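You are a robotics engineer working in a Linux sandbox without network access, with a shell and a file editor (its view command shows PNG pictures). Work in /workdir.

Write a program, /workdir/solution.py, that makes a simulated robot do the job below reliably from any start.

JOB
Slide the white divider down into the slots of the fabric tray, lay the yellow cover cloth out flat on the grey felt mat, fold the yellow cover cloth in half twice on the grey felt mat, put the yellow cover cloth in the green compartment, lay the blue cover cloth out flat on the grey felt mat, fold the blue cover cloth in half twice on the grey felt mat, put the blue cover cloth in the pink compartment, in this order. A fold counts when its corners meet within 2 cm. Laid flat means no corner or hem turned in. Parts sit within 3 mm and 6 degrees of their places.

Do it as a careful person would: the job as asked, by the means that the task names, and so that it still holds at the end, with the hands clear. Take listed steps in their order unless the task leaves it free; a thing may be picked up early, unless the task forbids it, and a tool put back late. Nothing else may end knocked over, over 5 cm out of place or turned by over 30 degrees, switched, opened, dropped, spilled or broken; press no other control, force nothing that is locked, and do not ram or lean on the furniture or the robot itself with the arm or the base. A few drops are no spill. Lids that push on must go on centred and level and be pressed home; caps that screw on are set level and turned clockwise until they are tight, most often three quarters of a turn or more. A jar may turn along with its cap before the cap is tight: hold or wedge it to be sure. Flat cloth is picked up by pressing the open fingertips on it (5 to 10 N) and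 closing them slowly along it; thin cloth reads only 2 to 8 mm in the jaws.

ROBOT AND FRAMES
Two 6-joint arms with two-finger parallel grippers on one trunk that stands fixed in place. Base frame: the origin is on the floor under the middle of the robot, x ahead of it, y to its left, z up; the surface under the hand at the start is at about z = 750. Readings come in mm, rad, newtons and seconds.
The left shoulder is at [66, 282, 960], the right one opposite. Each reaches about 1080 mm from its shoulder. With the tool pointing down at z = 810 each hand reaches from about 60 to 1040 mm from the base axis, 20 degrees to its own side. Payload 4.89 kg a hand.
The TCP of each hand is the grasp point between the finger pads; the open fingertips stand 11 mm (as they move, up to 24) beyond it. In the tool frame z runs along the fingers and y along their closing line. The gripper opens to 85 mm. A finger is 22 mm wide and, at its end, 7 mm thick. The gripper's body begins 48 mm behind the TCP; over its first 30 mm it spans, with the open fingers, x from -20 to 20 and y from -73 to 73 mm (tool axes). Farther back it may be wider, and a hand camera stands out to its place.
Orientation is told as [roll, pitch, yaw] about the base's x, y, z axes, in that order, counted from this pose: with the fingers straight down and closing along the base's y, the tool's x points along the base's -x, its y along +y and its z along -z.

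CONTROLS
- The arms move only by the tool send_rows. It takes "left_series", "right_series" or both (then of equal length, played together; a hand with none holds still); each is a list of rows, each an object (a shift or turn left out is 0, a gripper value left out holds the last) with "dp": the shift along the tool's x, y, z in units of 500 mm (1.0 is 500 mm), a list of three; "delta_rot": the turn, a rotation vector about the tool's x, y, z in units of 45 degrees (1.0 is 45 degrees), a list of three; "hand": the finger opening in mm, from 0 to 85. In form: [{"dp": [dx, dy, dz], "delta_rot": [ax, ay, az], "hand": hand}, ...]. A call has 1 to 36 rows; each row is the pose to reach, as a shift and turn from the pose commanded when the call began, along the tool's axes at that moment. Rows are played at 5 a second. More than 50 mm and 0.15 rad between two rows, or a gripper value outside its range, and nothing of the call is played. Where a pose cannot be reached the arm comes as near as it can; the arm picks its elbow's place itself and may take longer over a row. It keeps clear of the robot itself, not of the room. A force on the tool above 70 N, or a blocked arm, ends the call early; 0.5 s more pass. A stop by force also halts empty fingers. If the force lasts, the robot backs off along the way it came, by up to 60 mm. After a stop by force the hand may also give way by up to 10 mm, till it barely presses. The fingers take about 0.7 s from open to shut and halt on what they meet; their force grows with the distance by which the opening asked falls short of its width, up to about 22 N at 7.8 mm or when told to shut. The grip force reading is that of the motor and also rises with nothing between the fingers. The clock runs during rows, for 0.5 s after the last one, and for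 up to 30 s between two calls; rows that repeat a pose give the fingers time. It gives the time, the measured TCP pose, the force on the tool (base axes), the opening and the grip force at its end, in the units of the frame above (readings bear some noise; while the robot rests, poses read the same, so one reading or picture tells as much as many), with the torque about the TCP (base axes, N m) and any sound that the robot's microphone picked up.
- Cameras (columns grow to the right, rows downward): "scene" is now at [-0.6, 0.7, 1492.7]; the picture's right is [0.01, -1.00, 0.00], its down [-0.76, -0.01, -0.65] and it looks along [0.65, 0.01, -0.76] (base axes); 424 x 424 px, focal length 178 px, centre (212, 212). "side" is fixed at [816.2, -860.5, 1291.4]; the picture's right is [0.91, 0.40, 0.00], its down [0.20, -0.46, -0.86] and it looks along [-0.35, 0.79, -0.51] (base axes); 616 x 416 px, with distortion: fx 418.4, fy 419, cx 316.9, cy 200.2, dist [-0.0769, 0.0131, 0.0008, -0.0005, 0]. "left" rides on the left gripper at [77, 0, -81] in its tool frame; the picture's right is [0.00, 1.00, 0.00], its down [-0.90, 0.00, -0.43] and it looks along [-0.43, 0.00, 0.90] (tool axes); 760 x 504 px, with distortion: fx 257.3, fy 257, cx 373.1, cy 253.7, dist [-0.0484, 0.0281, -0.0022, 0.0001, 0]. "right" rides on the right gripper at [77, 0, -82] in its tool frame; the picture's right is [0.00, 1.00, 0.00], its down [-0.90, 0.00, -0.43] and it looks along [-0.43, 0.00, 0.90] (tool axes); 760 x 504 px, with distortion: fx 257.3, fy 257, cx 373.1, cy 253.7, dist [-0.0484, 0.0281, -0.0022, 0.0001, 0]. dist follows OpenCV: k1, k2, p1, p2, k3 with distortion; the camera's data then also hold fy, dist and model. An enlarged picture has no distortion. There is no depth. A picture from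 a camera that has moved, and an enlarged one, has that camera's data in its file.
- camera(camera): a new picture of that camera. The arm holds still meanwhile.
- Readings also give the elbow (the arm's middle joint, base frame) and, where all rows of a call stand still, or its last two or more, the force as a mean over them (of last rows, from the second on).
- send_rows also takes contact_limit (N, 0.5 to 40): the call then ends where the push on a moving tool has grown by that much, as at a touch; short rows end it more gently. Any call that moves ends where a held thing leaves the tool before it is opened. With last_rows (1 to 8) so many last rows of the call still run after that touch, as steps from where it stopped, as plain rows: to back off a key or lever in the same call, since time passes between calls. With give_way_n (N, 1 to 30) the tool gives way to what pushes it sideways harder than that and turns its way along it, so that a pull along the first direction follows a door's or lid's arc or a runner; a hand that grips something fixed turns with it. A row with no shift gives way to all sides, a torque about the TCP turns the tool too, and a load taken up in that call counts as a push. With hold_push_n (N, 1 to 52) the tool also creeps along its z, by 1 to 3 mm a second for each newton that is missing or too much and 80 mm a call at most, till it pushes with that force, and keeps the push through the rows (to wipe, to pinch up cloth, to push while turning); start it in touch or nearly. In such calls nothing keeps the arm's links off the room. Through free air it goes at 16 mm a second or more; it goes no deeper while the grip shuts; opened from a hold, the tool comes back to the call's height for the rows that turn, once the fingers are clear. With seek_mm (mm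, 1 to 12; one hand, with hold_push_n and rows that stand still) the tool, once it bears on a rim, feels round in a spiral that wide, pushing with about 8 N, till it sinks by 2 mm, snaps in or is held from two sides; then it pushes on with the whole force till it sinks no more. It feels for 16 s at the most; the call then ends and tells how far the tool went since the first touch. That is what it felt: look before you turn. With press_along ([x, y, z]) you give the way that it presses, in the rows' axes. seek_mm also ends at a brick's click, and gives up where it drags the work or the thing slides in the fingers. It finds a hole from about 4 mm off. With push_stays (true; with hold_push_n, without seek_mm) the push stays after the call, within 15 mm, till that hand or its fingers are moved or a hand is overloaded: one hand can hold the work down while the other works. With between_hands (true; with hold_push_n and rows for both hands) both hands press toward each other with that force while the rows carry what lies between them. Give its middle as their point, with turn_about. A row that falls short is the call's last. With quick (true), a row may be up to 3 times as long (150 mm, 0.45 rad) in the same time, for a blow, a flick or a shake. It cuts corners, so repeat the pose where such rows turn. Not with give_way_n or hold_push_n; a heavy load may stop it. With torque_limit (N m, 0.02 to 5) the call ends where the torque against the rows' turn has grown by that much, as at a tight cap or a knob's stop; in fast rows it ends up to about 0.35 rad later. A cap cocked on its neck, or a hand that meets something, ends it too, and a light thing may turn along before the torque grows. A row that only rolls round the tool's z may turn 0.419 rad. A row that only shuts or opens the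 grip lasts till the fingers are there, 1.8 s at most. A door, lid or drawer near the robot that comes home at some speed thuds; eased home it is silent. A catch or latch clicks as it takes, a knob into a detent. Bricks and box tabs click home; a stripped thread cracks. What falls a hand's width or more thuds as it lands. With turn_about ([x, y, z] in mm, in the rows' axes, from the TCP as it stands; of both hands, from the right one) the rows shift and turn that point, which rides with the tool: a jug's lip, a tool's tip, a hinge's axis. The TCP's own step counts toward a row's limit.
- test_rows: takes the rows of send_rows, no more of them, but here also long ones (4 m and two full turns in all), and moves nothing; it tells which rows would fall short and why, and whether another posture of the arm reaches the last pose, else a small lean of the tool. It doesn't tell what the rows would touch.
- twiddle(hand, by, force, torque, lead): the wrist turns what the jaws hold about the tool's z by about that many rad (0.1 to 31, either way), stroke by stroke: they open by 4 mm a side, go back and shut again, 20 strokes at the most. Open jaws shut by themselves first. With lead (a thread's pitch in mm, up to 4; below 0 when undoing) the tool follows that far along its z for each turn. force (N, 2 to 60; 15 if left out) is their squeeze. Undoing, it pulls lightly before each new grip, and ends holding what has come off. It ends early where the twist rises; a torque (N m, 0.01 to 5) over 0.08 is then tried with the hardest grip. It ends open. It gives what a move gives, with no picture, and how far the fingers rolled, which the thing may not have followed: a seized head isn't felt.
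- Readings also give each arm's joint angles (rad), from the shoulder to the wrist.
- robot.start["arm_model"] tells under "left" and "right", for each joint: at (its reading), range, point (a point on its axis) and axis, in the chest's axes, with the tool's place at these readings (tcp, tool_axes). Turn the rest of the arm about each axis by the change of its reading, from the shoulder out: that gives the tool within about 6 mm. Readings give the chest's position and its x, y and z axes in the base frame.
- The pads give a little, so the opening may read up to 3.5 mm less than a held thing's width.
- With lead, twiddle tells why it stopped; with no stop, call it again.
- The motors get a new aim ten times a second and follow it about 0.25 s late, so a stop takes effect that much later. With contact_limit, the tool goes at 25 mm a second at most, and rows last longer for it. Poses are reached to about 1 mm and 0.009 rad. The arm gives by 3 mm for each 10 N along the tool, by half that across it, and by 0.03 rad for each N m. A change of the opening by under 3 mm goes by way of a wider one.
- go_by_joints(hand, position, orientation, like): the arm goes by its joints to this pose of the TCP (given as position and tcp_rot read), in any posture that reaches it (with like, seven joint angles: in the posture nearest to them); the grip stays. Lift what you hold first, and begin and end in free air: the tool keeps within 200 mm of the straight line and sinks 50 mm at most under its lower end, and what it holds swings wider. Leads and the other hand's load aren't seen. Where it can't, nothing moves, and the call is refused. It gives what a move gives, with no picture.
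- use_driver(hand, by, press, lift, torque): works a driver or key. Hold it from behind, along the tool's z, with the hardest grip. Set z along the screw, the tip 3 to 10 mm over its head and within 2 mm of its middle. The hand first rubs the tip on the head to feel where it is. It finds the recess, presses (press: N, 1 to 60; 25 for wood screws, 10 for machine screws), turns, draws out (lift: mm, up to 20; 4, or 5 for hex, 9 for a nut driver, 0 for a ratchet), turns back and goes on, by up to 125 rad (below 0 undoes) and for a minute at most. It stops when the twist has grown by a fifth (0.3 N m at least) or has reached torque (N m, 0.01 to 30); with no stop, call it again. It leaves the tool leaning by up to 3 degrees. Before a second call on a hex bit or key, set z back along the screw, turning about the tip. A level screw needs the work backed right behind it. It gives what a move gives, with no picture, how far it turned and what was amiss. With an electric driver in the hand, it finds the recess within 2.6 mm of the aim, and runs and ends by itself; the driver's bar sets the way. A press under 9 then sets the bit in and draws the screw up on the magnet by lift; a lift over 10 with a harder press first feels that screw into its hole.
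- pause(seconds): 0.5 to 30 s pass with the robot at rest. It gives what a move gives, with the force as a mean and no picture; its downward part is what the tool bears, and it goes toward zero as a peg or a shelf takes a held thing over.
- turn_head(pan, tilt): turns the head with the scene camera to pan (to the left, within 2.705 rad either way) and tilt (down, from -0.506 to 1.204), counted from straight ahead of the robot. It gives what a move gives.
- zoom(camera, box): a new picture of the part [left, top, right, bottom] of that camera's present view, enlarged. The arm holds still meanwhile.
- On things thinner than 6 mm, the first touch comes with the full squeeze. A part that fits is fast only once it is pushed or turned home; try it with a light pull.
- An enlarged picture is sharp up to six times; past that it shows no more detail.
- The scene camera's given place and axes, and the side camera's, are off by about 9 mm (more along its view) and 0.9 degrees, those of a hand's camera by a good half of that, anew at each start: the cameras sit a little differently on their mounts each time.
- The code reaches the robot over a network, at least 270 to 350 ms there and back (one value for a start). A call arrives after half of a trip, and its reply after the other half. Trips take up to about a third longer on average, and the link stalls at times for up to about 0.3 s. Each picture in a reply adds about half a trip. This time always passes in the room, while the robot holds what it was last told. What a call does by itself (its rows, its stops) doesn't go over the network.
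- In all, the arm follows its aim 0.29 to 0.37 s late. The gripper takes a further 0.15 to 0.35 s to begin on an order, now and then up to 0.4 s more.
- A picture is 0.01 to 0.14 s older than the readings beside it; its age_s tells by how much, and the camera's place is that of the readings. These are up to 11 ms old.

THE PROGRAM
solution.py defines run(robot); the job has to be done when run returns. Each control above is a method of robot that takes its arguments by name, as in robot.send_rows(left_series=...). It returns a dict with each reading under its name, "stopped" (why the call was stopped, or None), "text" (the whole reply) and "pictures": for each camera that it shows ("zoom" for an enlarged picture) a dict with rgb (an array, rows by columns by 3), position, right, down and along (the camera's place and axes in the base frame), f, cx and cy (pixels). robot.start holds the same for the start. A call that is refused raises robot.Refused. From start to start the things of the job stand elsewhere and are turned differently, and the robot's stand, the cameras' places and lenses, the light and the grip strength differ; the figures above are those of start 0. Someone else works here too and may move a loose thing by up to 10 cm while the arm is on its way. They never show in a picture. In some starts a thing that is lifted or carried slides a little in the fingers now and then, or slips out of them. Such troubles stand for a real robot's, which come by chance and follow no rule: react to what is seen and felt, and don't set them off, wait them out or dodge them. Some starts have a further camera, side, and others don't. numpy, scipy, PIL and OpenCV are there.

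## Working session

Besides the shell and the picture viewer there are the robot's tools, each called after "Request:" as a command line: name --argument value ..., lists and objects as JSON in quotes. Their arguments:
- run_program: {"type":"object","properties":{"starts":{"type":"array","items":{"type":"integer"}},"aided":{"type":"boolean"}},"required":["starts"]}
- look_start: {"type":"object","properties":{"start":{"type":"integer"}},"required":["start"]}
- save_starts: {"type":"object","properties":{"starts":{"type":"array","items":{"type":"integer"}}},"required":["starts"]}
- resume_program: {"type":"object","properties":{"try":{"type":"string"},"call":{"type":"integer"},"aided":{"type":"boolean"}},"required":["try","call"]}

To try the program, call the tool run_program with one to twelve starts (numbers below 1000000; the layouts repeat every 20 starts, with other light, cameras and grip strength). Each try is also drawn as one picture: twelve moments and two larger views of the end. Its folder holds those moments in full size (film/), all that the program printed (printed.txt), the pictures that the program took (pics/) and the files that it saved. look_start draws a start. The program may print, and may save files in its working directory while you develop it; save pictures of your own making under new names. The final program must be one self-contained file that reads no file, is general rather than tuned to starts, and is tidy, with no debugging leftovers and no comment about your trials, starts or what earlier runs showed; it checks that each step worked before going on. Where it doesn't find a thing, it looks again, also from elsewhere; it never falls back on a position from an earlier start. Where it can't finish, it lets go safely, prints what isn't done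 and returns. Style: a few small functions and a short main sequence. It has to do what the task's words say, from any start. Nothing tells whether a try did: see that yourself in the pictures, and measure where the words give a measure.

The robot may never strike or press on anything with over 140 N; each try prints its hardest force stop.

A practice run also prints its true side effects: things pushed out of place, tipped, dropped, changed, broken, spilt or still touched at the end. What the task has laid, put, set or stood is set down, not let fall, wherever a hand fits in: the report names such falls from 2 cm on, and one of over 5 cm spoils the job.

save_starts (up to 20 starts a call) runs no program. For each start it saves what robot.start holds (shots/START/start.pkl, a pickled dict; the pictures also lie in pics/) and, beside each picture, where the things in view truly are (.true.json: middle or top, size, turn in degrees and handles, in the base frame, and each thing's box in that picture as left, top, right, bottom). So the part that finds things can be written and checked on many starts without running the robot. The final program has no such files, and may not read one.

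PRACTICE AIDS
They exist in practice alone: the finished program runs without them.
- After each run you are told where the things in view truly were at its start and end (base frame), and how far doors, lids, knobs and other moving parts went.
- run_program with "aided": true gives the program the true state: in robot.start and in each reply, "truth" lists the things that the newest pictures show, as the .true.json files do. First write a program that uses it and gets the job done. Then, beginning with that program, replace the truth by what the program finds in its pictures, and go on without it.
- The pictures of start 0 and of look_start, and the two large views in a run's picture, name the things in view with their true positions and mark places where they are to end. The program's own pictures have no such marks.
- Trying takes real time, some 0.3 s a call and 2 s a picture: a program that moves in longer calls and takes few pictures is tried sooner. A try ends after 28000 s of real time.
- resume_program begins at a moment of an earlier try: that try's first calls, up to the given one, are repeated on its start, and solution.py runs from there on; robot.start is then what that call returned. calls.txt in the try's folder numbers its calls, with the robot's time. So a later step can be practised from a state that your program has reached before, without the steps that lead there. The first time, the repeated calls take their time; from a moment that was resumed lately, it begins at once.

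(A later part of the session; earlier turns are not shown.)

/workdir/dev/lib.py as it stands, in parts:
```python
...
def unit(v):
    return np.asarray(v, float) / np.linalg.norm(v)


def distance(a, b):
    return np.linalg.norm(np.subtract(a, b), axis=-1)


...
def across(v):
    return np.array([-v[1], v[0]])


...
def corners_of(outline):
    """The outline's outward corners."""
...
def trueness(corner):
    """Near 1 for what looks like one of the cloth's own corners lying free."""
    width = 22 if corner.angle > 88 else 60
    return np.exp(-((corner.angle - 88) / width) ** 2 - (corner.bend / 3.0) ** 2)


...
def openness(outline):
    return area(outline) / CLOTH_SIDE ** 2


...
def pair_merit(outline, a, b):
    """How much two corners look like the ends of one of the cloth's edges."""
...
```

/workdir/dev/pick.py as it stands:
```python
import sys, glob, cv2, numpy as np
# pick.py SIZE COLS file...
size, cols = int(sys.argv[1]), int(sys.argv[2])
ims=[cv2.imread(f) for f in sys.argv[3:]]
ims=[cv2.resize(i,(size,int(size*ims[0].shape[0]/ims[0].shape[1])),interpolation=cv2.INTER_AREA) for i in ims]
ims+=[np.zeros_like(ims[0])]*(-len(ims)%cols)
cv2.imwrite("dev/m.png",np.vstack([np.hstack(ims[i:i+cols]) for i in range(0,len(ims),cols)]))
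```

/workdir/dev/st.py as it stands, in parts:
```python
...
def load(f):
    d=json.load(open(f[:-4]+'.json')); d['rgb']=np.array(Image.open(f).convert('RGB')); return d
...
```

```bash
cd /workdir; for s in 24 25 26 27 29 31 32 34 35; do echo == $s; grep -E "SEEN|FLAT|MISHAP" runs/093_start$s/log.txt | sed -E 's/#[0-9]+ //; s/SEEN //; s/after //; s/\| open [0-9.]+ top [0-9]+//; s/yellow/Y/; s/blue/B/; s/\] \[[0-9,]+\]/]/' | cut -c2-100 | grep -v -E "fold2|stow|fold1"; done
```

```text
== 24
  99 v1 Y start A=0.26 
 140 v2 Y draw A=0.36 
 182 v3 Y spread A=0.54 
 223 v4 Y spread A=0.80 
 268 v5 Y spread A=0.86 sh[1,8,3,4]  err[17,10,3,3] z[1,23,1,4]
 296 v6 Y iron A=0.91 sh[3,1,0,1]  err[32,12,2,1] z[1,3,1,5]
 324 v7 Y iron A=0.94 sh[5,1,5,1]  err[7,16,5,1] z[3,1,1,1]
 351 v8 Y iron A=0.95 sh[1,3,1,4]  err[24,3,2,3] z[1,2,1,2]
 395 v9 Y spread A=0.90 sh[4,14,2,6]  err[9,21,12,5] z[2,1,15,1]
 422 v10 Y iron A=0.94 sh[2,10,2,4]  err[1,9,35,4] z[2,1,1,1]
 454 v11 Y iron A=0.99 sh[3,3,1,6]  err[2,2,7,6] z[1,1,3,1]
 454 FLAT
 620 v17 B start A=0.32 
 663 v18 B draw A=0.40 
 703 v19 B spread A=0.80 sh[0,43,2,3]  err[1,56,50,6] z[1,1,16,1]
 734 v20 B iron A=0.82 sh[1,19,14,4]  err[2,26,76,6] z[1,7,11,1]
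 774 v21 B spread A=0.85 sh[2,12,15,8]  err[7,17,31,12] z[10,10,1,1]
 801 v22 B iron A=0.89 sh[1,4,12,5]  err[2,5,29,10] z[6,8,5,4]
 835 v23 B iron A=0.85 sh[1,1,9,3]  err[1,2,32,22] z[6,8,3,1]
 876 v24 B spread A=0.94 sh[2,1,0,0]  err[1,1,6,9] z[1,1,11,10]
 902 v25 B iron A=1.00 sh[1,1,1,3]  err[1,1,3,7] z[1,2,5,11]
 902 FLAT
== 25
  95 v1 Y start A=0.26 
 136 v2 Y draw A=0.39 
 181 v3 Y spread A=0.64 
 227 v4 Y spread A=0.70 
 274 v5 Y spread A=0.91 sh[2,8,9,12]  err[3,8,8,21] z[10,1,1,1]
 299 v6 Y iron A=0.99 sh[0,4,2,4]  err[4,4,2,5] z[14,1,1,1]
 299 FLAT
 478 v12 B start A=0.33 
 514 v13 B draw A=0.45 
 567 v14 B draw A=0.54 
 611 v15 B spread A=0.76 
 654 v16 B spread A=0.94 sh[11,2,2,2]  err[26,4,2,4] z[1,4,1,13]
 681 v17 B iron A=0.98 sh[7,2,1,2]  err[6,16,3,2] z[1,1,4,1]
 711 v18 B iron A=0.98 sh[3,2,2,0]  err[3,0,11,2] z[1,1,1,4]
 711 FLAT
 822 MISHAP fold_again the second fold came out askew w 0.0 85.2
 836 v23 B start A=0.27 
 878 v24 B draw A=0.30 
 922 v25 B spread A=0.33 
 961 v26 B spread A=0.55 
1012 v27 B spread A=0.58 
1058 v28 B spread A=0.59 
1106 v29 B spread A=0.63 
1149 v30 B draw A=0.37 
1190 v31 B spread A=0.72 
1243 v32 B spread A=0.91 sh[1,5,2,2]  err[8,17,3,2] z[2,2,1,5]
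1269 v33 B iron A=0.94 sh[4,5,1,3]  err[12,21,3,5] z[2,1,1,4]
1295 v34 B iron A=0.97 sh[2,9,1,3]  err[4,25,2,2] z[5,1,1,2]
1326 v35 B iron A=0.94 sh[1,2,4,15]  err[1,3,16,30] z[1,2,1,1]
== 26
 108 v1 Y start A=0.26 
 148 v2 Y draw A=0.43 
 189 v3 Y spread A=0.62 
 233 v4 Y spread A=0.67 
 278 v5 Y spread A=0.81 sh[12,2,5,5]  err[33,33,11,13] z[1,1,1,20]
 305 v6 Y iron A=0.80 
 350 v7 Y spread A=0.88 sh[6,10,12,4]  err[33,14,18,9] z[4,1,1,18]
 377 v8 Y iron A=0.92 sh[1,17,6,2]  err[36,17,5,4] z[4,1,1,11]
 410 v9 Y iron A=0.93 sh[3,6,3,23]  err[2,5,7,41] z[1,1,11,1]
 443 v10 Y iron A=0.98 sh[18,1,3,1]  err[37,3,2,5] z[1,1,1,11]
 475 v11 Y iron A=0.99 sh[1,2,1,17]  err[1,1,2,35] z[1,1,10,1]
 518 v12 Y spread A=0.87 sh[8,5,3,14]  err[13,17,8,42] z[1,1,13,1]
 544 v13 Y iron A=0.94 sh[2,1,1,19]  err[4,12,4,34] z[2,1,10,1]
 577 v14 Y iron A=0.98 sh[4,5,1,18]  err[2,4,4,33] z[1,1,10,1]
 610 v15 Y iron A=0.99 sh[4,4,0,19]  err[3,2,2,36] z[1,1,9,1]
 641 v16 Y iron A=0.97 sh[3,3,5,19]  err[2,2,7,38] z[1,1,9,1]
 684 v17 Y spread A=0.88 sh[4,23,7,6]  err[8,38,17,13] z[13,1,5,1]
 711 v18 Y iron A=0.96 sh[1,18,0,4]  err[5,37,1,12] z[10,1,1,1]
 744 v19 Y iron A=0.97 sh[0,21,0,13]  err[3,37,2,16] z[10,1,1,1]
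 782 v20 Y iron A=0.97 sh[21,1,8,1]  err[35,6,9,2] z[1,1,1,9]
 820 v21 Y iron A=0.99 sh[0,19,4,4]  err[2,36,3,4] z[8,1,1,1]
 863 v22 Y spread A=0.93 sh[1,19,4,12]  err[3,33,9,15] z[9,1,18,1]
 889 v23 Y iron A=0.96 sh[3,19,1,12]  err[5,37,1,21] z[8,1,7,1]
 927 v24 Y iron A=0.99 sh[1,12,0,8]  err[4,19,0,14] z[11,1,6,1]
 964 v25 Y iron A=0.99 sh[1,6,1,9]  err[4,6,2,16] z[11,1,5,1]
 995 v26 Y iron A=0.98 sh[5,1,9,2]  err[4,2,15,6] z[1,5,1,11]
1035 v27 Y spread A=0.99 sh[3,6,0,11]  err[9,4,2,17] z[18,1,4,1]
1060 v28 Y iron A=1.00 sh[1,4,0,10]  err[3,2,1,18] z[11,1,3,1]
1092 v29 Y iron A=1.00 sh[3,0,9,0]  err[3,2,17,4] z[1,4,1,10]
1123 v30 Y iron A=1.00 sh[2,4,1,6]  err[5,3,2,8] z[9,1,5,1]
1123 FLAT
1292 v36 B start A=0.33 
1328 v37 B draw A=0.47 
== 27
  94 v1 Y start A=0.26 
 135 v2 Y draw A=0.35 
 187 v3 Y spread A=0.25 
 229 v4 Y draw A=0.44 
 276 v5 Y spread A=0.45 
 317 v6 Y spread A=0.63 
 359 v7 Y spread A=0.72 
 401 v8 Y spread A=0.73 
 439 v9 Y spread A=0.72 
 480 v10 Y spread A=0.74 
 525 v11 Y draw A=0.40 
 567 v12 Y draw A=0.36 
 608 v13 Y spread A=0.33 
 656 v14 Y spread A=0.45 
 696 v15 Y draw A=0.48 
 737 v16 Y spread A=0.72 
 782 v17 Y spread A=0.72 
 825 v18 Y spread A=0.91 sh[21,9,1,5]  err[44,10,10,15] z[1,1,1,26]
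 851 v19 Y iron A=0.94 sh[11,2,4,6]  err[14,11,11,5] z[1,3,20,1]
 888 v20 Y iron A=0.97 sh[5,2,3,3]  err[5,10,8,3] z[6,2,15,1]
 913 v21 Y iron A=0.97 sh[3,6,4,4]  err[2,6,9,7] z[1,5,3,13]
 953 v22 Y spread A=0.97 sh[0,2,8,7]  err[3,1,8,15] z[12,1,3,1]
 978 v23 Y iron A=0.98 sh[3,6,7,1]  err[2,8,20,3] z[1,5,2,11]
1009 v24 Y iron A=0.98 sh[1,2,3,11]  err[1,2,4,22] z[9,1,6,3]
1041 v25 Y iron A=0.99 sh[3,2,3,7]  err[3,2,5,19] z[9,1,5,1]
1071 v26 Y iron A=0.99 sh[3,2,3,6]  err[4,1,5,20] z[9,1,6,1]
1071 FLAT
1176 MISHAP fold_again the second fold came out askew w 0.0 85.1
1190 v31 Y start A=0.26 
1232 v32 Y draw A=0.34 
1280 v33 Y spread A=0.43 
1324 v34 Y spread A=0.46 
== 29
  98 v1 Y start A=0.26 
 139 v2 Y draw A=0.42 
 182 v3 Y spread A=0.57 
 220 v4 Y spread A=0.88 sh[6,6,7,13]  err[5,5,12,13] z[1,15,7,1]
 246 v5 Y iron A=0.95 sh[3,8,7,6]  err[5,10,4,5] z[7,1,1,1]
 283 v6 Y iron A=0.99 sh[1,6,2,3]  err[1,6,3,4] z[5,1,2,1]
 283 FLAT
 444 v12 B start A=0.33 
 482 v13 B draw A=0.45 
 524 v14 B spread A=0.65 
 566 v15 B spread A=0.96 sh[7,2,1,1]  err[17,1,3,1] z[1,1,14,6]
 566 FLAT
== 31
 100 v1 Y start A=0.26 
 140 v2 Y draw A=0.42 
 182 v3 Y spread A=0.62 
 222 v4 Y spread A=0.81 sh[7,6,3,7]  err[18,13,4,7] z[9,1,1,1]
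 250 v5 Y iron A=0.96 sh[1,14,1,3]  err[1,25,1,2] z[1,1,1,1]
 282 v6 Y iron A=0.98 sh[14,2,2,0]  err[27,0,0,2] z[1,1,1,1]
 314 v7 Y iron A=0.98 sh[1,15,0,2]  err[2,28,3,1] z[1,1,1,1]
 346 v8 Y iron A=0.99 sh[2,0,15,1]  err[1,2,25,2] z[1,1,1,1]
 386 v9 Y spread A=0.91 sh[4,3,19,1]  err[4,18,30,2] z[1,11,1,1]
 413 v10 Y iron A=0.99 sh[1,1,15,2]  err[1,1,29,2] z[1,4,1,1]
 446 v11 Y iron A=0.98 sh[1,1,18,1]  err[1,1,31,2] z[1,4,1,1]
 478 v12 Y iron A=0.98 sh[2,1,16,1]  err[1,0,30,2] z[1,6,1,1]
 510 v13 Y iron A=0.98 sh[2,0,16,1]  err[1,0,28,2] z[1,6,1,1]
 553 v14 Y spread A=0.92 sh[16,2,9,3]  err[27,1,8,21] z[1,1,1,16]
 580 v15 Y iron A=0.99 sh[17,1,1,0]  err[32,1,0,1] z[1,1,1,4]
 612 v16 Y iron A=0.98 sh[3,1,16,1]  err[2,1,30,1] z[1,6,1,1]
 645 v17 Y iron A=0.99 sh[3,1,16,1]  err[1,1,30,2] z[1,5,1,1]
 677 v18 Y iron A=0.99 sh[2,1,16,1]  err[1,1,29,2] z[1,7,1,1]
 716 v19 Y spread A=0.87 sh[4,7,3,9]  err[23,29,1,8] z[14,15,1,1]
 743 v20 Y iron A=0.96 sh[1,2,3,6]  err[4,29,2,6] z[5,15,2,1]
 784 v21 Y spread A=0.92 sh[3,2,18,2]  err[2,19,28,1] z[1,13,1,2]
 811 v22 Y iron A=0.98 sh[3,3,18,2]  err[2,3,35,2] z[1,8,6,2]
 843 v23 Y iron A=0.99 sh[2,1,16,2]  err[2,1,30,1] z[1,4,1,1]
 876 v24 Y iron A=0.99 sh[3,1,17,1]  err[1,2,31,1] z[1,4,1,1]
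 908 v25 Y iron A=0.99 sh[2,1,17,1]  err[1,1,32,2] z[1,4,1,1]
 948 v26 Y spread A=0.92 sh[5,0,17,2]  err[5,17,30,0] z[1,13,1,1]
 974 v27 Y iron A=0.98 sh[3,1,17,3]  err[2,3,34,3] z[1,7,1,2]
1007 v28 Y iron A=0.99 sh[2,0,17,1]  err[1,2,31,1] z[1,5,1,1]
1040 v29 Y iron A=0.98 sh[2,2,16,2]  err[1,2,26,1] z[1,8,1,1]
1072 v30 Y iron A=0.99 sh[2,1,16,1]  err[1,1,28,2] z[1,8,1,1]
1107 v31 Y spread A=0.86 sh[4,18,3,2]  err[19,35,0,1] z[16,3,1,1]
1134 v32 Y iron A=0.99 sh[16,3,2,1]  err[26,0,1,2] z[1,1,1,4]
1167 v33 Y iron A=0.99 sh[2,1,16,2]  err[1,2,31,0] z[1,4,1,1]
1199 v34 Y iron A=0.98 sh[2,1,18,1]  err[2,2,32,2] z[1,4,1,1]
1232 v35 Y iron A=0.98 sh[2,1,17,1]  err[1,2,32,1] z[1,4,1,1]
1272 v36 Y spread A=0.91 sh[18,3,9,4]  err[29,0,9,23] z[1,1,1,13]
1298 v37 Y iron A=0.99 sh[17,2,2,1]  err[31,1,2,0] z[1,1,1,4]
1330 v38 Y iron A=0.99 sh[16,2,3,1]  err[26,1,2,2] z[1,1,1,4]
== 32
  99 v1 Y start A=0.26 
 140 v2 Y draw A=0.49 
 186 v3 Y spread A=0.67 
 237 v4 Y spread A=0.83 sh[2,10,3,7]  err[24,11,8,6] z[1,2,13,1]
 264 v5 Y iron A=0.89 sh[2,23,2,3]  err[16,32,7,2] z[1,1,10,1]
 297 v6 Y iron A=0.87 sh[1,23,1,5]  err[27,30,2,6] z[1,2,9,1]
 336 v7 Y spread A=0.85 sh[5,23,1,6]  err[9,32,4,9] z[1,4,10,1]
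 363 v8 Y iron A=0.87 sh[1,16,0,2]  err[20,30,3,2] z[1,1,9,1]
 380 MISHAP spread a pinch did not take w 3.4 0.0
 394 v9 Y spread A=0.85 sh[2,10,0,3]  err[16,29,4,4] z[-3,1,9,-1]
 420 MISHAP spread a pinch did not take w 0.1 2.4
 434 v10 Y spread A=0.78 
 478 v11 Y draw A=0.36 
 522 v12 Y spread A=0.63 
 567 v13 Y spread A=0.68 
 608 v14 Y spread A=0.76 
 658 v15 Y spread A=0.83 sh[14,2,4,24]  err[28,1,6,35] z[1,1,7,20]
 686 v16 Y iron A=0.91 sh[22,2,5,6]  err[30,3,5,21] z[20,8,2,25]
 725 v17 Y iron A=0.98 sh[16,0,4,0]  err[26,2,2,5] z[15,11,1,12]
 757 v18 Y iron A=0.99 sh[13,0,1,1]  err[29,1,2,5] z[15,9,1,12]
 788 v19 Y iron A=1.00 sh[14,1,2,1]  err[30,1,3,5] z[13,7,1,12]
 805 MISHAP spread a pinch did not take w 1.4 0.0
 820 v20 Y spread A=0.92 sh[15,1,2,3]  err[31,11,6,7] z[13,8,1,10]
 846 v21 Y iron A=0.99 sh[11,1,0,2]  err[23,3,6,6] z[10,10,1,11]
 878 v22 Y iron A=0.99 sh[10,2,2,2]  err[17,2,5,6] z[17,10,1,12]
 909 v23 Y iron A=0.99 sh[12,1,2,1]  err[24,4,5,6] z[9,12,1,12]
 941 v24 Y iron A=1.00 sh[9,1,2,0]  err[18,3,5,5] z[18,8,1,12]
 984 v25 Y spread A=0.92 sh[3,16,3,14]  err[6,35,6,21] z[8,1,13,19]
1010 v26 Y iron A=0.97 sh[2,10,2,14]  err[1,30,6,22] z[6,1,12,20]
1048 v27 Y iron A=0.98 sh[0,5,1,8]  err[2,12,2,16] z[6,1,11,19]
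1079 v28 Y iron A=0.96 sh[3,5,0,16]  err[1,18,4,22] z[5,-1,11,18]
1122 v29 Y spread A=0.91 sh[5,2,1,18]  err[8,11,4,28] z[10,1,10,19]
1149 v30 Y iron A=0.98 sh[2,2,0,8]  err[3,18,4,14] z[5,1,11,17]
1180 v31 Y iron A=0.96 sh[2,1,2,14]  err[1,16,5,20] z[6,1,10,17]
1213 v32 Y iron A=0.98 sh[1,5,1,10]  err[2,14,4,17] z[7,4,10,18]
1245 v33 Y iron A=0.96 sh[1,6,1,15]  err[1,18,7,22] z[6,1,13,18]
1288 v34 Y spread A=0.87 sh[1,4,4,2]  err[19,17,10,6] z[17,7,9,11]
1316 v35 Y iron A=0.97 sh[4,2,6,1]  err[10,5,14,6] z[15,7,4,11]
1316 FLAT
== 34
 100 v1 Y start A=0.21 
 142 v2 Y draw A=0.45 
 182 v3 Y spread A=0.64 
 225 v4 Y spread A=0.63 
 270 v5 Y spread A=0.67 
 312 v6 Y spread A=0.80 sh[1,14,3,5]  err[5,17,24,4] z[1,1,1,1]
 340 v7 Y iron A=0.83 sh[0,10,2,2]  err[3,17,37,26] z[1,1,1,4]
 380 v8 Y spread A=0.83 sh[0,11,7,1]  err[3,18,27,20] z[1,1,1,10]
 407 v9 Y iron A=0.82 sh[1,12,0,2]  err[4,20,39,20] z[1,1,1,8]
 448 v10 Y spread A=0.73 
 489 v11 Y spread A=0.79 
 537 v12 Y draw A=0.47 
 580 v13 Y spread A=0.74 
 620 v14 Y spread A=0.73 
 663 v15 Y spread A=0.72 
 703 v16 Y spread A=0.71 
 750 v17 Y draw A=0.38 
 787 v18 Y spread A=0.66 
 803 MISHAP spread a pinch did not take w 0.1 8.7
 816 v19 Y spread A=0.63 
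 855 v20 Y spread A=0.63 
 900 v21 Y spread A=0.67 
 948 v22 Y draw A=0.43 
 990 v23 Y spread A=0.58 
1030 v24 Y spread A=0.65 
1070 v25 Y spread A=0.67 
1111 v26 Y spread A=0.68 
1154 v27 Y draw A=0.41 
1197 v28 Y spread A=0.66 
1242 v29 Y spread A=0.67 
1286 v30 Y spread A=0.68 
1330 v31 Y spread A=0.68 
== 35
 100 v1 Y start A=0.26 
 140 v2 Y draw A=0.49 
 182 v3 Y spread A=0.65 
 236 v4 Y spread A=0.90 sh[6,2,13,11]  err[12,7,14,19] z[1,1,1,1]
 263 v5 Y iron A=0.97 sh[3,1,10,4]  err[2,3,16,6] z[1,1,1,1]
 295 v6 Y iron A=0.96 sh[2,0,10,3]  err[2,2,16,8] z[1,1,1,1]
 327 v7 Y iron A=0.97 sh[2,0,9,4]  err[1,2,14,3] z[1,1,1,1]
 358 v8 Y iron A=0.97 sh[8,5,2,0]  err[10,4,2,2] z[1,1,1,1]
 380 MISHAP spread a pinch did not take w 2.7 0.1
 395 v9 Y spread A=0.91 sh[1,0,3,4]  err[4,9,3,8] z[3,1,1,7]
 422 v10 Y iron A=0.97 sh[7,2,2,2]  err[10,9,2,6] z[1,3,1,7]
 422 FLAT
 599 v16 B start A=0.33 
 642 v17 B draw A=0.46 
 685 v18 B spread A=0.56 
 728 v19 B spread A=0.72 
 773 v20 B spread A=0.79 
 819 v21 B spread A=0.80 sh[14,36,2,13]  err[25,66,62,27] z[21,1,2,1]
 850 v22 B iron A=0.80 sh[9,30,1,6]  err[15,59,68,19] z[16,1,2,1]
 896 v23 B spread A=0.80 sh[10,32,4,10]  err[15,61,63,22] z[16,1,1,1]
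 926 v24 B iron A=0.80 
 975 v25 B draw A=0.48 
1025 v26 B spread A=0.74 
1071 v27 B spread A=0.89 sh[13,4,15,21]  err[26,10,19,40] z[1,25,1,13]
1098 v28 B iron A=0.98 sh[14,17,4,4]  err[27,37,10,4] z[1,1,18,1]
1137 v29 B iron A=0.99 sh[18,1,3,7]  err[31,5,4,19] z[1,15,1,1]
1175 v30 B iron A=0.98 sh[5,15,1,2]  err[7,25,2,4] z[1,1,14,1]
1207 v31 B iron A=1.00 sh[17,0,4,4]  err[28,4,5,5] z[1,12,1,1]
1247 v32 B spread A=0.84 sh[2,8,7,14]  err[11,28,29,15] z[1,1,18,1]
1274 v33 B iron A=0.92 sh[6,2,4,18]  err[29,8,5,26] z[5,20,1,1]
1307 v34 B iron A=0.94 sh[12,5,7,4]  err[23,28,11,5] z[1,4,15,1]
```

```bash
cd /workdir; python3 dev/pick.py 262 6 runs/093_start34/v{02,03,04,05,06,08,10,11,13,14,15,16,23,24,25,26,28,29}.jpg runs/093_start27/v{05,06,07,08,09,10}.jpg runs/093_start35/v{17,18,19,20,21,23}.jpg; grep -E "PINCH|STRETCH|SEEN" runs/093_start34/log.txt | cut -c11-90 | sed -n 1,48p
```

```text
SEEN v1 yellow after start A=0.21 | open 0.27 top 800
PINCH draw l[576,204]y-41o42 w2.2 g29
SEEN v2 yellow after draw A=0.45 | open 0.45 top 789
PINCH spread l[537,-50]y21o60 w4.1 g6 r[761,-147]y-34o60 w2.7 g5
STRETCH 273 w 3.9 2.7
SEEN v3 yellow after spread A=0.64 | open 0.63 top 795
PINCH spread l[478,124]y-53o60 w2.2 g29 r[697,-41]y-19o60 w2.8 g5
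STRETCH 326 w 2.2 2.8
SEEN v4 yellow after spread A=0.63 | open 0.63 top 795
PINCH spread l[764,131]y-104o60 w3.1 g9 r[562,-27]y16o60 w2.2 g29
 STRETCH 290 w 3.1 2.2
 SEEN v5 yellow after spread A=0.67 | open 0.67 top 785
 PINCH spread l[707,-44]y-22o60 w3.1 g8 r[489,-138]y-123o60 w2.2 g11
 STRETCH 244 w 3.1 2.2
 SEEN v6 yellow after spread A=0.80 sh[1,14,3,5] [245,269,226,262] | open 0.81 t
 SEEN v7 yellow after iron A=0.83 sh[0,10,2,2] [247,271,218,275] | open 0.84 top
 PINCH spread l[759,52]y46o60 w1.4 g29 r[766,-169]y-41o45 w4.5 g7
 STRETCH 229 w 1.4 4.2
 SEEN v8 yellow after spread A=0.83 sh[0,11,7,1] [241,270,232,269] | open 0.83 t
 SEEN v9 yellow after iron A=0.82 sh[1,12,0,2] [239,271,219,278] | open 0.83 top
 PINCH spread l[760,37]y43o60 w2.2 g8 r[757,-177]y-47o45 w3.8 g6
 STRETCH 217 w 2.2 3.8
 SEEN v10 yellow after spread A=0.73 | open 0.75 top 779
 PINCH spread l[763,-130]y-44o60 w3.0 g29 r[517,-132]y-135o60 w3.6 g6
 STRETCH 248 w 3.0 3.6
 SEEN v11 yellow after spread A=0.79 | open 0.8 top 775
 PINCH draw l[552,105]y133o60 w3.0 g4
 SEEN v12 yellow after draw A=0.47 | open 0.49 top 783
 PINCH spread l[588,83]y77o60 w2.8 g11 r[741,-126]y-41o60 w2.8 g5
 STRETCH 274 w 2.8 2.8
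 SEEN v13 yellow after spread A=0.74 | open 0.74 top 785
 PINCH spread l[765,133]y38o60 w2.4 g11 r[771,-135]y-63o60 w3.0 g4
 STRETCH 287 w 2.4 3.0
 SEEN v14 yellow after spread A=0.73 | open 0.73 top 788
 PINCH spread l[758,131]y47o60 w2.6 g5 r[765,-140]y-64o60 w3.1 g9
 STRETCH 291 w 2.6 3.1
 SEEN v15 yellow after spread A=0.72 | open 0.72 top 780
 PINCH spread l[766,120]y48o60 w2.3 g11 r[760,-153]y-64o60 w3.4 g2
 STRETCH 290 w 2.3 3.4
 SEEN v16 yellow after spread A=0.71 | open 0.72 top 781
 PINCH draw l[621,141]y115o60 w3.2 g6
 SEEN v17 yellow after draw A=0.38 | open 0.4 top 794
 PINCH spread l[618,66]y66o60 w2.9 g3 r[738,-143]y-24o60 w2.5 g13
 STRETCH 258 w 3.1 2.5
 SEEN v18 yellow after spread A=0.66 | open 0.66 top 785
 SEEN v19 yellow after spread A=0.63 | open 0.63 top 790
 PINCH spread l[764,105]y28o62 w2.4 g29 r[763,-124]y-30o62 w8.5 g28
 STRETCH 240 w 2.4 8.5
```

View /workdir/dev/m.png

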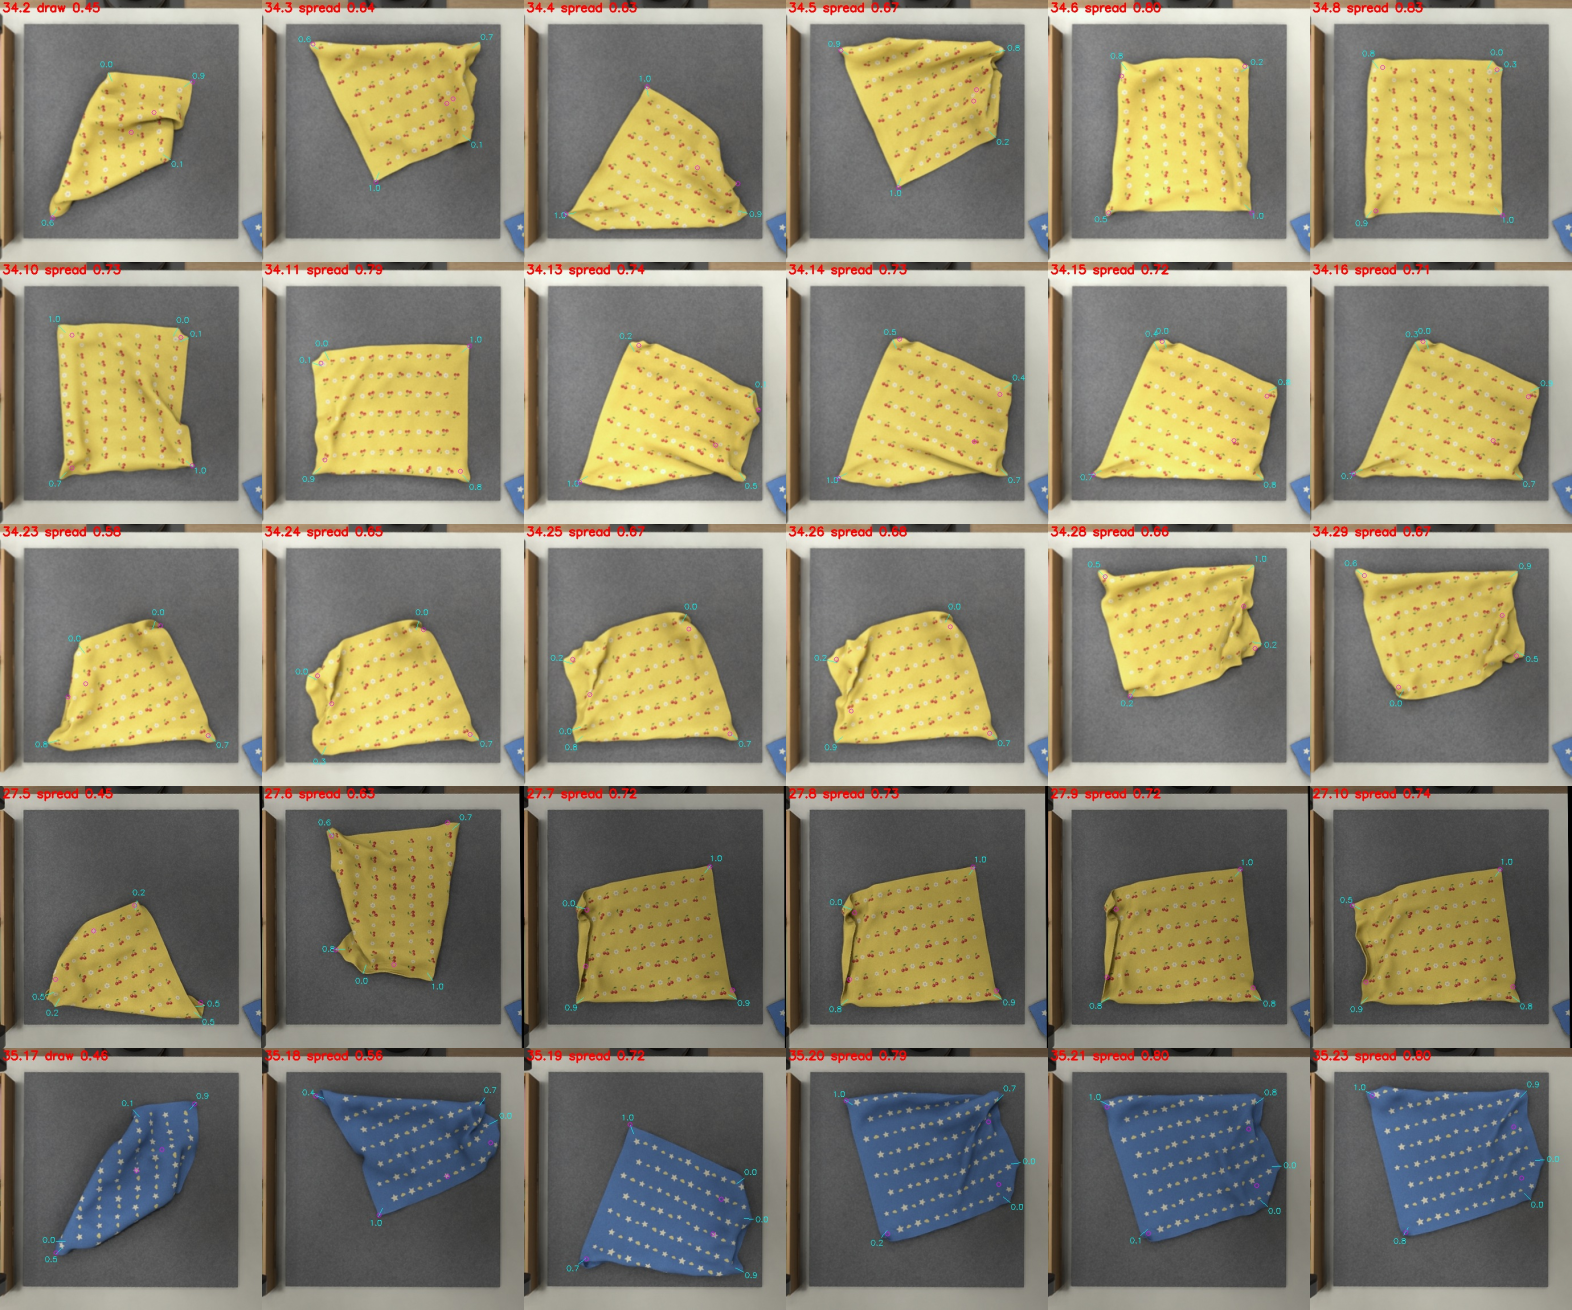

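```bash
cd /workdir; sed -n 29,36p runs/093_start28/calls.txt | cut -c1-200; sed -n 33,45p runs/093_start33/calls.txt | cut -c1-160; grep -c test_rows runs/093_start34/calls.txt; python3 - <<'EOF'
import cv2, glob, numpy as np
fs=[glob.glob(f'runs/093_start{s}/film/{n}*')[0] for s,n in ((28,'09'),(28,'11'),(30,'11'),(33,'06'),(33,'08'),(33,'11'))]
print(fs, cv2.imread(fs[0]).shape)
ims=[cv2.resize(cv2.imread(f),(640,480)) for f in fs]
cv2.imwrite('dev/m.png',np.vstack([np.hstack(ims[:3]),np.hstack(ims[3:])]))
EOF
ls runs/093_start33/pics | tail -12; python3 -c "
import json,glob
print(json.load(open(glob.glob('shots/0/pics/*scene.true.json')[0])))" | cut -c1-1500
```

```text
29 59.1 s send_rows
30 60.4 s send_rows
31 63.4 s send_rows
32 66.1 s send_rows
33 68.1 s send_rows
34 72.3 s send_rows
35 74.5 s send_rows
36 76.8 s send_rows
33 66.8 s send_rows
34 67.1 s zoom
35 68.5 s send_rows
36 69.6 s send_rows
37 71.7 s send_rows
38 73.0 s send_rows
39 74.1 s send_rows
40 75.1 s send_rows
41 76.2 s send_rows
42 79.1 s send_rows
43 80.8 s send_rows
44 81.8 s send_rows
45 82.9 s send_rows
31
['runs/093_start28/film/09_72s.png', 'runs/093_start28/film/11_81s.png', 'runs/093_start30/film/11_79s.png', 'runs/093_start33/film/06_103s.png', 'runs/093_start33/film/08_136s.png', 'runs/093_start33/film/11_209s.png'] (400, 640, 3)
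032_right.json
032_right.png
035_zoom.json
035_zoom.png
043_zoom.json
043_zoom.png
082_zoom.json
082_zoom.png
117_zoom.json
117_zoom.png
139_zoom.json
139_zoom.png
{'time_s': 0.0, 'things': [{'name': 'white divider', 'centre': [593.0, -469.0, 779.0], 'size': [174.0, 5.0, 46.0], 'yaw': 9.0, 'tilt': 0, 'foot_top_z': [756.0, 802.0], 'box': [298, 198, 318, 230]}, {'name': 'yellow cover cloth', 'centre': [556.0, 307.0, 767.0], 'corners': [[502.0, 205.0, 758.0], [600.0, 181.0, 751.0], [583.0, 376.0, 781.0], [540.0, 397.0, 751.0]], 'top_z': 800.0, 'own_corners': [[517.0, 301.0, 752.0], [540.0, 397.0, 751.0], [505.0, 247.0, 774.0], [600.0, 181.0, 751.0]], 'lies_open': 0.27, 'box': [137, 211, 181, 235]}, {'name': 'grey felt mat', 'top': [625.0, -15.0, 754.0], 'size': [380.0, 380.0], 'yaw': -90.0}, {'name': 'green compartment', 'top': [723.0, -315.0, 757.0], 'size': [172.0, 169.0], 'yaw': -90.0}, {'name': 'blue cover cloth', 'centre': [750.0, 308.0, 766.0], 'corners': [[645.0, 335.0, 751.0], [785.0, 182.0, 751.0], [859.0, 296.0, 753.0], [708.0, 385.0, 751.0]], 'top_z': 803.0, 'own_corners': [[645.0, 335.0, 751.0], [712.0, 268.0, 751.0], [785.0, 182.0, 751.0], [804.0, 389.0, 751.0]], 'lies_open': 0.35, 'box': [147, 180, 184, 208]}, {'name': 'pink compartment', 'top': [544.0, -315.0, 757.0], 'size': [172.0, 169.0], 'yaw': -90.0}, {'name': 'fabric tray', 'centre': [633.0, -315.0, 770.0], 'size': [188.0, 364.0, 40.0], 'yaw': -90.0, 'tilt': 0, 'foot_top_z': [750.0, 790.0], 'box': [252, 183, 304, 240]}, {'name': 'slotted stand', 'centre': [593.0, -469.0, 760.0], 'size': [40.0, 90.0, 20.0], 'yaw': -81.0, 'tilt': 0, 'foot_top_z': [750.0, 770.0], 'box': [
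```

View /workdir/dev/m.png

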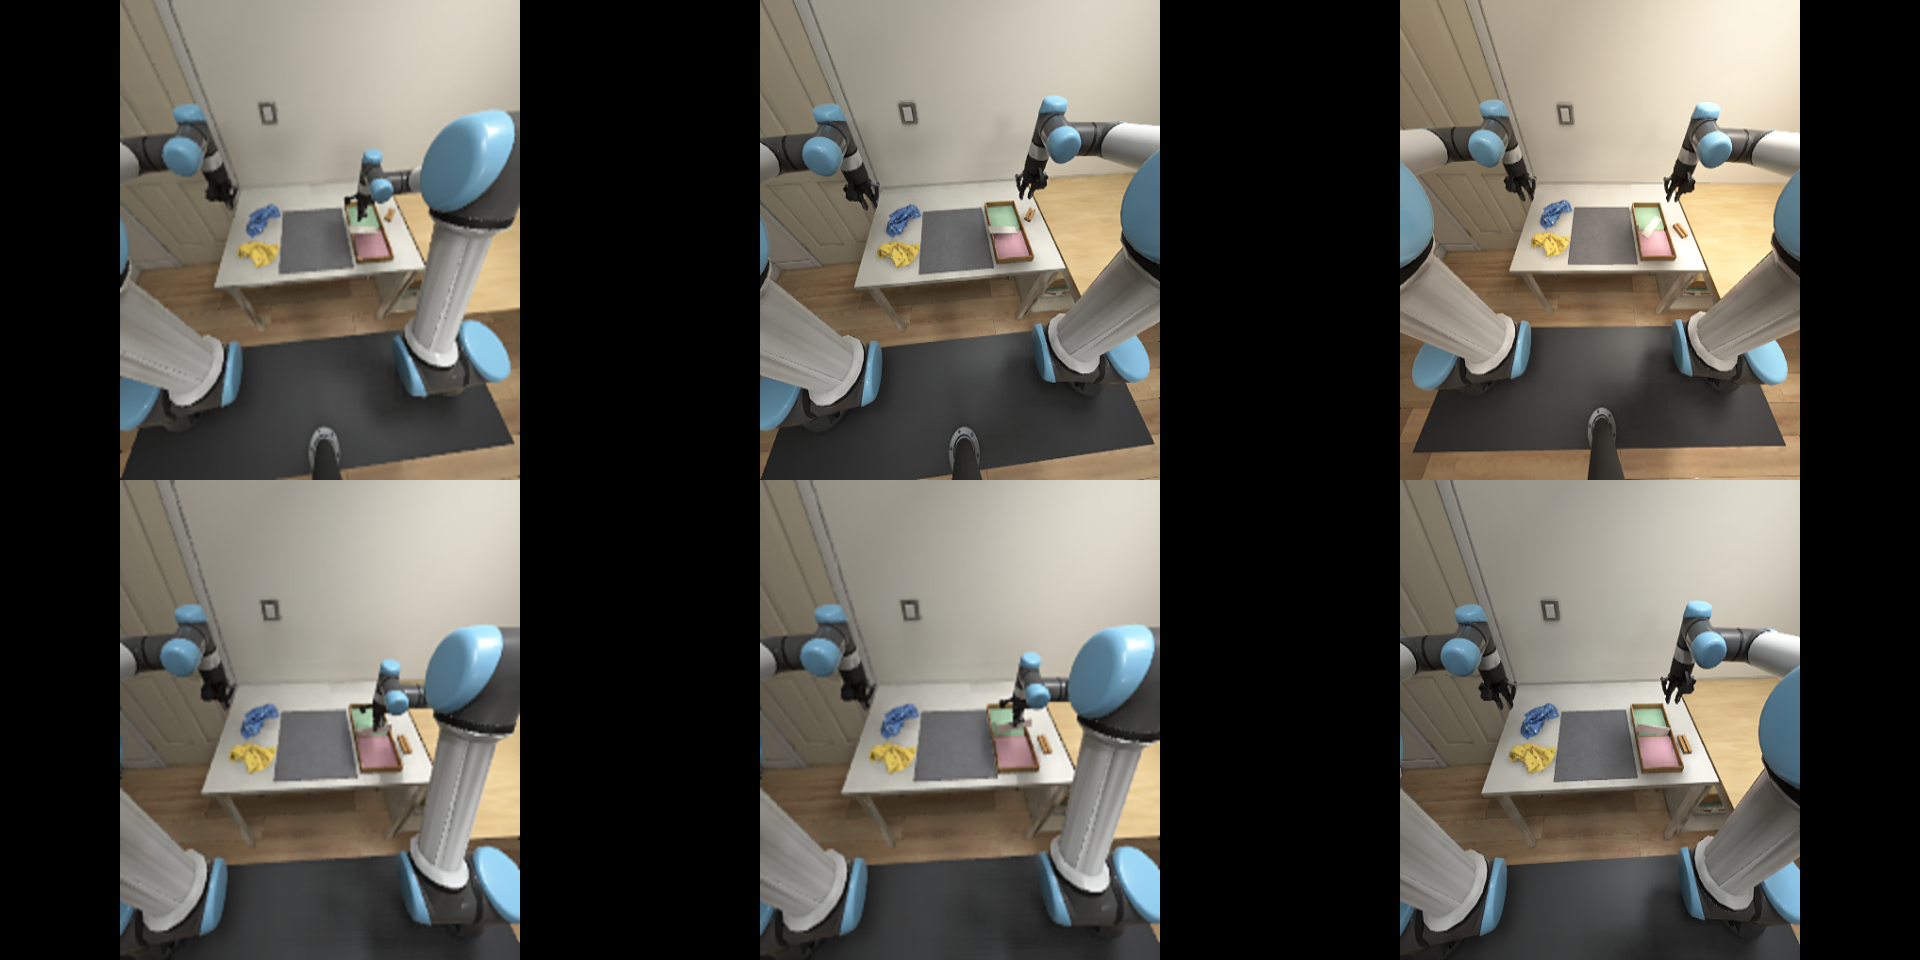

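```bash
cd /workdir; cat dev/lib.py 2>/dev/null | head -3; cat src/[1-8]*.py > dev/lib.py; cat > dev/pairs.py <<'EOF'
import glob, pickle, sys, os
sys.path.insert(0,'dev')
from lib import *
def states():
    for f in sorted(glob.glob('runs/*/v*.pkl')):
        try: d=pickle.load(open(f,'rb'))
        except Exception: continue
        if not isinstance(d,dict) or d.get('tc') is None or 'o' not in d: continue
        if d.get('step') in ('fold1','fold2','stow'): continue
        yield f,d
if __name__=='__main__':
    import collections
    S=list(states()); print(len(S), collections.Counter(f.split('/')[1][:3] for f,d in S).most_common(12))
    print(np.histogram([openness(d['o']) for f,d in S],[0,.3,.4,.5,.6,.7,.8,.9,1.1]))
EOF
python3 dev/pairs.py; cat dev/ik3.py | head -60; sed -n 1,60p dev/ik.py
```

```text
"""Fit the divider, then flatten, fold and stow the two cover cloths (mm, degrees, newtons)."""
import itertools
import re
687 [('093', 251), ('034', 160), ('059', 121), ('035', 107), ('033', 21), ('097', 7), ('083', 4), ('094', 4), ('048', 3), ('084', 3), ('081', 2), ('095', 2)]
(array([ 31,  52,  74,  40,  53,  61, 111, 265]), array([0. , 0.3, 0.4, 0.5, 0.6, 0.7, 0.8, 0.9, 1.1]))
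from ik import *
for h,y in (('left',-260),('right',-370)):
  for x,z,T in ((779,955,35),(779,900,35),(715,850,21),(665,770,0),(600,955,35),(486,770,0)):
    show(h,[tips_at((600+(x-600)*t,y*t),z,clamping(h,0,T)*t) for t in np.linspace(0,1,6)])
import pickle, sys
sys.path.insert(0, '/workdir/dev')
from lib import *
M = pickle.load(open('/workdir/shots/0/start.pkl','rb'))['arm_model']
def fk(h, q):
    m = M[h]; P = np.array(m['point'] + [m['tcp']], float); A = np.array(m['axis'], float); R = np.array(m['tool_axes'], float).T
    for i in range(7):
        if i == 2: continue
        r = Rotation.from_rotvec(unit(A[i]) * (q[i] - m['at'][i])).as_matrix()
        P[i+1:] = (P[i+1:] - P[i]) @ r.T + P[i]; A[i+1:] = A[i+1:] @ r.T; R = r @ R
    return P + [0, 0, 960], R, A
def ik(h, pose, q0=None):
    q0 = np.array(M[h]['at'] if q0 is None else q0)
    def f(q):
        P, R, _ = fk(h, q)
        return np.r_[(P[-1] - pose.pos) / 200, Rotation.from_matrix(R @ tool_axes(pose.angles).T).as_rotvec(), 1e-4 * (q - q0)]
    return least_squares(f, q0).x
def show(h, poses):
    q = None
    for p in poses: q = ik(h, p, q)
    P, R, A = fk(h, q)
    print(h[0], np.round(q, 2), 'elbow', P[3].round(), 'w1', P[4].round(), 'w2', P[5].round(), 'wc', (P[7] - 242 * R[:, 2]).round(), 'tcp', P[7].round())
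def flip_poses(h, xy, z, lean, splay, tilt):
    a = tilted(aim(-135 * OUTWARD[h], lean), OUTWARD[h] * heading(90), splay)
    return [tips_at(xy, z, aim(-45 * OUTWARD[h] * k)) for k in (1, 2)] + [tips_at(xy, z, tilted(a, heading(180), t)) for t in np.linspace(0, tilt, 5)]
if __name__ == '__main__':
    print('067 end'); show('left', flip_poses('left', (520, 1), 782, 0, 0, 65)); show('right', flip_poses('right', (525, -113), 782, -15, 12, 65))
    print('069 stop'); show('left', flip_poses('left', (573, 0), 833, 0, 18, 70)); show('right', flip_poses('right', (577, -105), 833, -8, 0, 70))
    print('wish'); show('left', flip_poses('left', (560, 0), 782, 0, 0, 65)); show('left', flip_poses('left', (560, 0), 782, 0, -10, 70)); show('right', flip_poses('right', (560, -113), 782, -15, 12, 65))
```

```bash
cd /workdir; cat > dev/pairs2.py <<'EOF'
from pairs import *
from scipy.optimize import minimize
def between(outline,a,b):
    n=len(outline); k=(b.index-a.index)%n
    return outline[(a.index+np.arange(k))%n] if k<n/2 else outline[(b.index+np.arange(n-k))%n]
def feats(o,a,b):
    seg=between(o,a,b); span=distance(a.tip,b.tip); n=across(unit(b.tip-a.tip))
    off=(seg[12:-12]-a.tip)@n
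    t=np.linspace(-1,1,len(off)); rough=np.std(off-np.polyval(np.polyfit(t,off,2),t)); bow=np.ptp(off)
    ta,tb=sorted([trueness(a),trueness(b)])
    return dict(ta=ta,tb=tb,along=np.exp(-((len(seg)-275)/20)**2),along2=np.exp(-((len(seg)-275)/45)**2),span=np.exp(-((span-268)/20)**2),span2=min(span/277,1),
       over=max(span-280,0)/20, rough=np.exp(-rough/1.5),bow=np.exp(-bow/12),angmax=max(a.angle,b.angle)/90,angmin=min(a.angle,b.angle)/90, bend=np.exp(-max(a.bend,b.bend)/1.5))
rows=[]
for f,d in states():
    o,tc=d['o'],d['tc']; A=openness(o)
    if not .3<A<.86 or d['step']=='start': continue
    cs=corners_of(o); P=[]
    for a,b in itertools.combinations(cs,2):
        if not 150<distance(a.tip,b.tip)<1.1*277: continue
        da,db=distance(a.tip,tc[:,:2]),distance(b.tip,tc[:,:2]); ia,ib=da.argmin(),db.argmin()
        good=da.min()<22 and db.min()<22 and (ia-ib)%2==1
        P.append((feats(o,a,b),good,pair_merit(o,a,b)+trueness(a)+trueness(b),int(da.min()<22)+int(db.min()<22)))
    if P: rows.append((f,A,P))
have=[r for r in rows if any(p[1] for p in r[2])]
print(len(rows),len(have),'old',np.mean([max(r[2],key=lambda p:p[2])[1] for r in have]))
for lo,hi in ((.3,.55),(.55,.7),(.7,.86)): print(lo,hi,sum(lo<r[1]<=hi for r in rows),sum(lo<r[1]<=hi for r in have))
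def fit(keys):
    X=np.array([[p[0][k] for k in keys]+[1] for r in rows for p in r[2]]); y=np.array([p[1] for r in rows for p in r[2]])
    w=minimize(lambda w: np.sum(np.logaddexp(0,X@w)-y*(X@w))+0.05*w[:-1]@w[:-1],np.zeros(X.shape[1])).x
    acc=np.mean([max(r[2],key=lambda p:np.dot([p[0][k] for k in keys],w[:-1]))[1] for r in have])
    return np.sum(np.logaddexp(0,X@w)-y*(X@w)),acc,dict(zip(keys+['1'],w.round(1)))
keys=[]; allk=list(rows[0][2][0][0])
for _ in range(7):
    res=min(((fit(keys+[k]),k) for k in allk if k not in keys),key=lambda t:t[0][0]); keys.append(res[1]); print(round(res[0][0]),round(res[0][1],2),{k:float(v) for k,v in res[0][2].items()})
EOF
cd /workdir && PYTHONPATH=dev python3 dev/pairs2.py
```

```text
Traceback (most recent call last):
  File "/workdir/dev/pairs2.py", line 1, in <module>
    from pairs import *
  File "/workdir/dev/pairs.py", line 3, in <module>
    from lib import *
  File "/workdir/dev/lib.py", line 7, in <module>
    import cv2
ModuleNotFoundError: No module named 'cv2'
```

```bash
cd /workdir && python3 dev/pairs2.py
```

```text
310 210 old 0.638095238095238
0.3 0.55 118 26
0.55 0.7 70 63
0.7 0.86 122 121
719 0.7 {'along2': 3.1, '1': -2.8}
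666 0.78 {'along2': 3.0, 'rough': 2.8, '1': -3.7}
619 0.83 {'along2': 2.9, 'rough': 2.7, 'over': -10.2, '1': -3.4}
593 0.84 {'along2': 2.8, 'rough': 2.0, 'over': -10.5, 'tb': 2.1, '1': -4.7}
585 0.8 {'along2': 2.5, 'rough': 1.9, 'over': -11.3, 'tb': 1.8, 'angmax': -1.3, '1': -2.6}
582 0.8 {'along2': 2.4, 'rough': 3.0, 'over': -11.3, 'tb': 1.9, 'angmax': -1.4, 'bow': -1.4, '1': -2.4}
580 0.8 {'along2': 3.1, 'rough': 3.0, 'over': -11.6, 'tb': 1.9, 'angmax': -1.5, 'bow': -1.5, 'along': -0.7, '1': -2.5}
```

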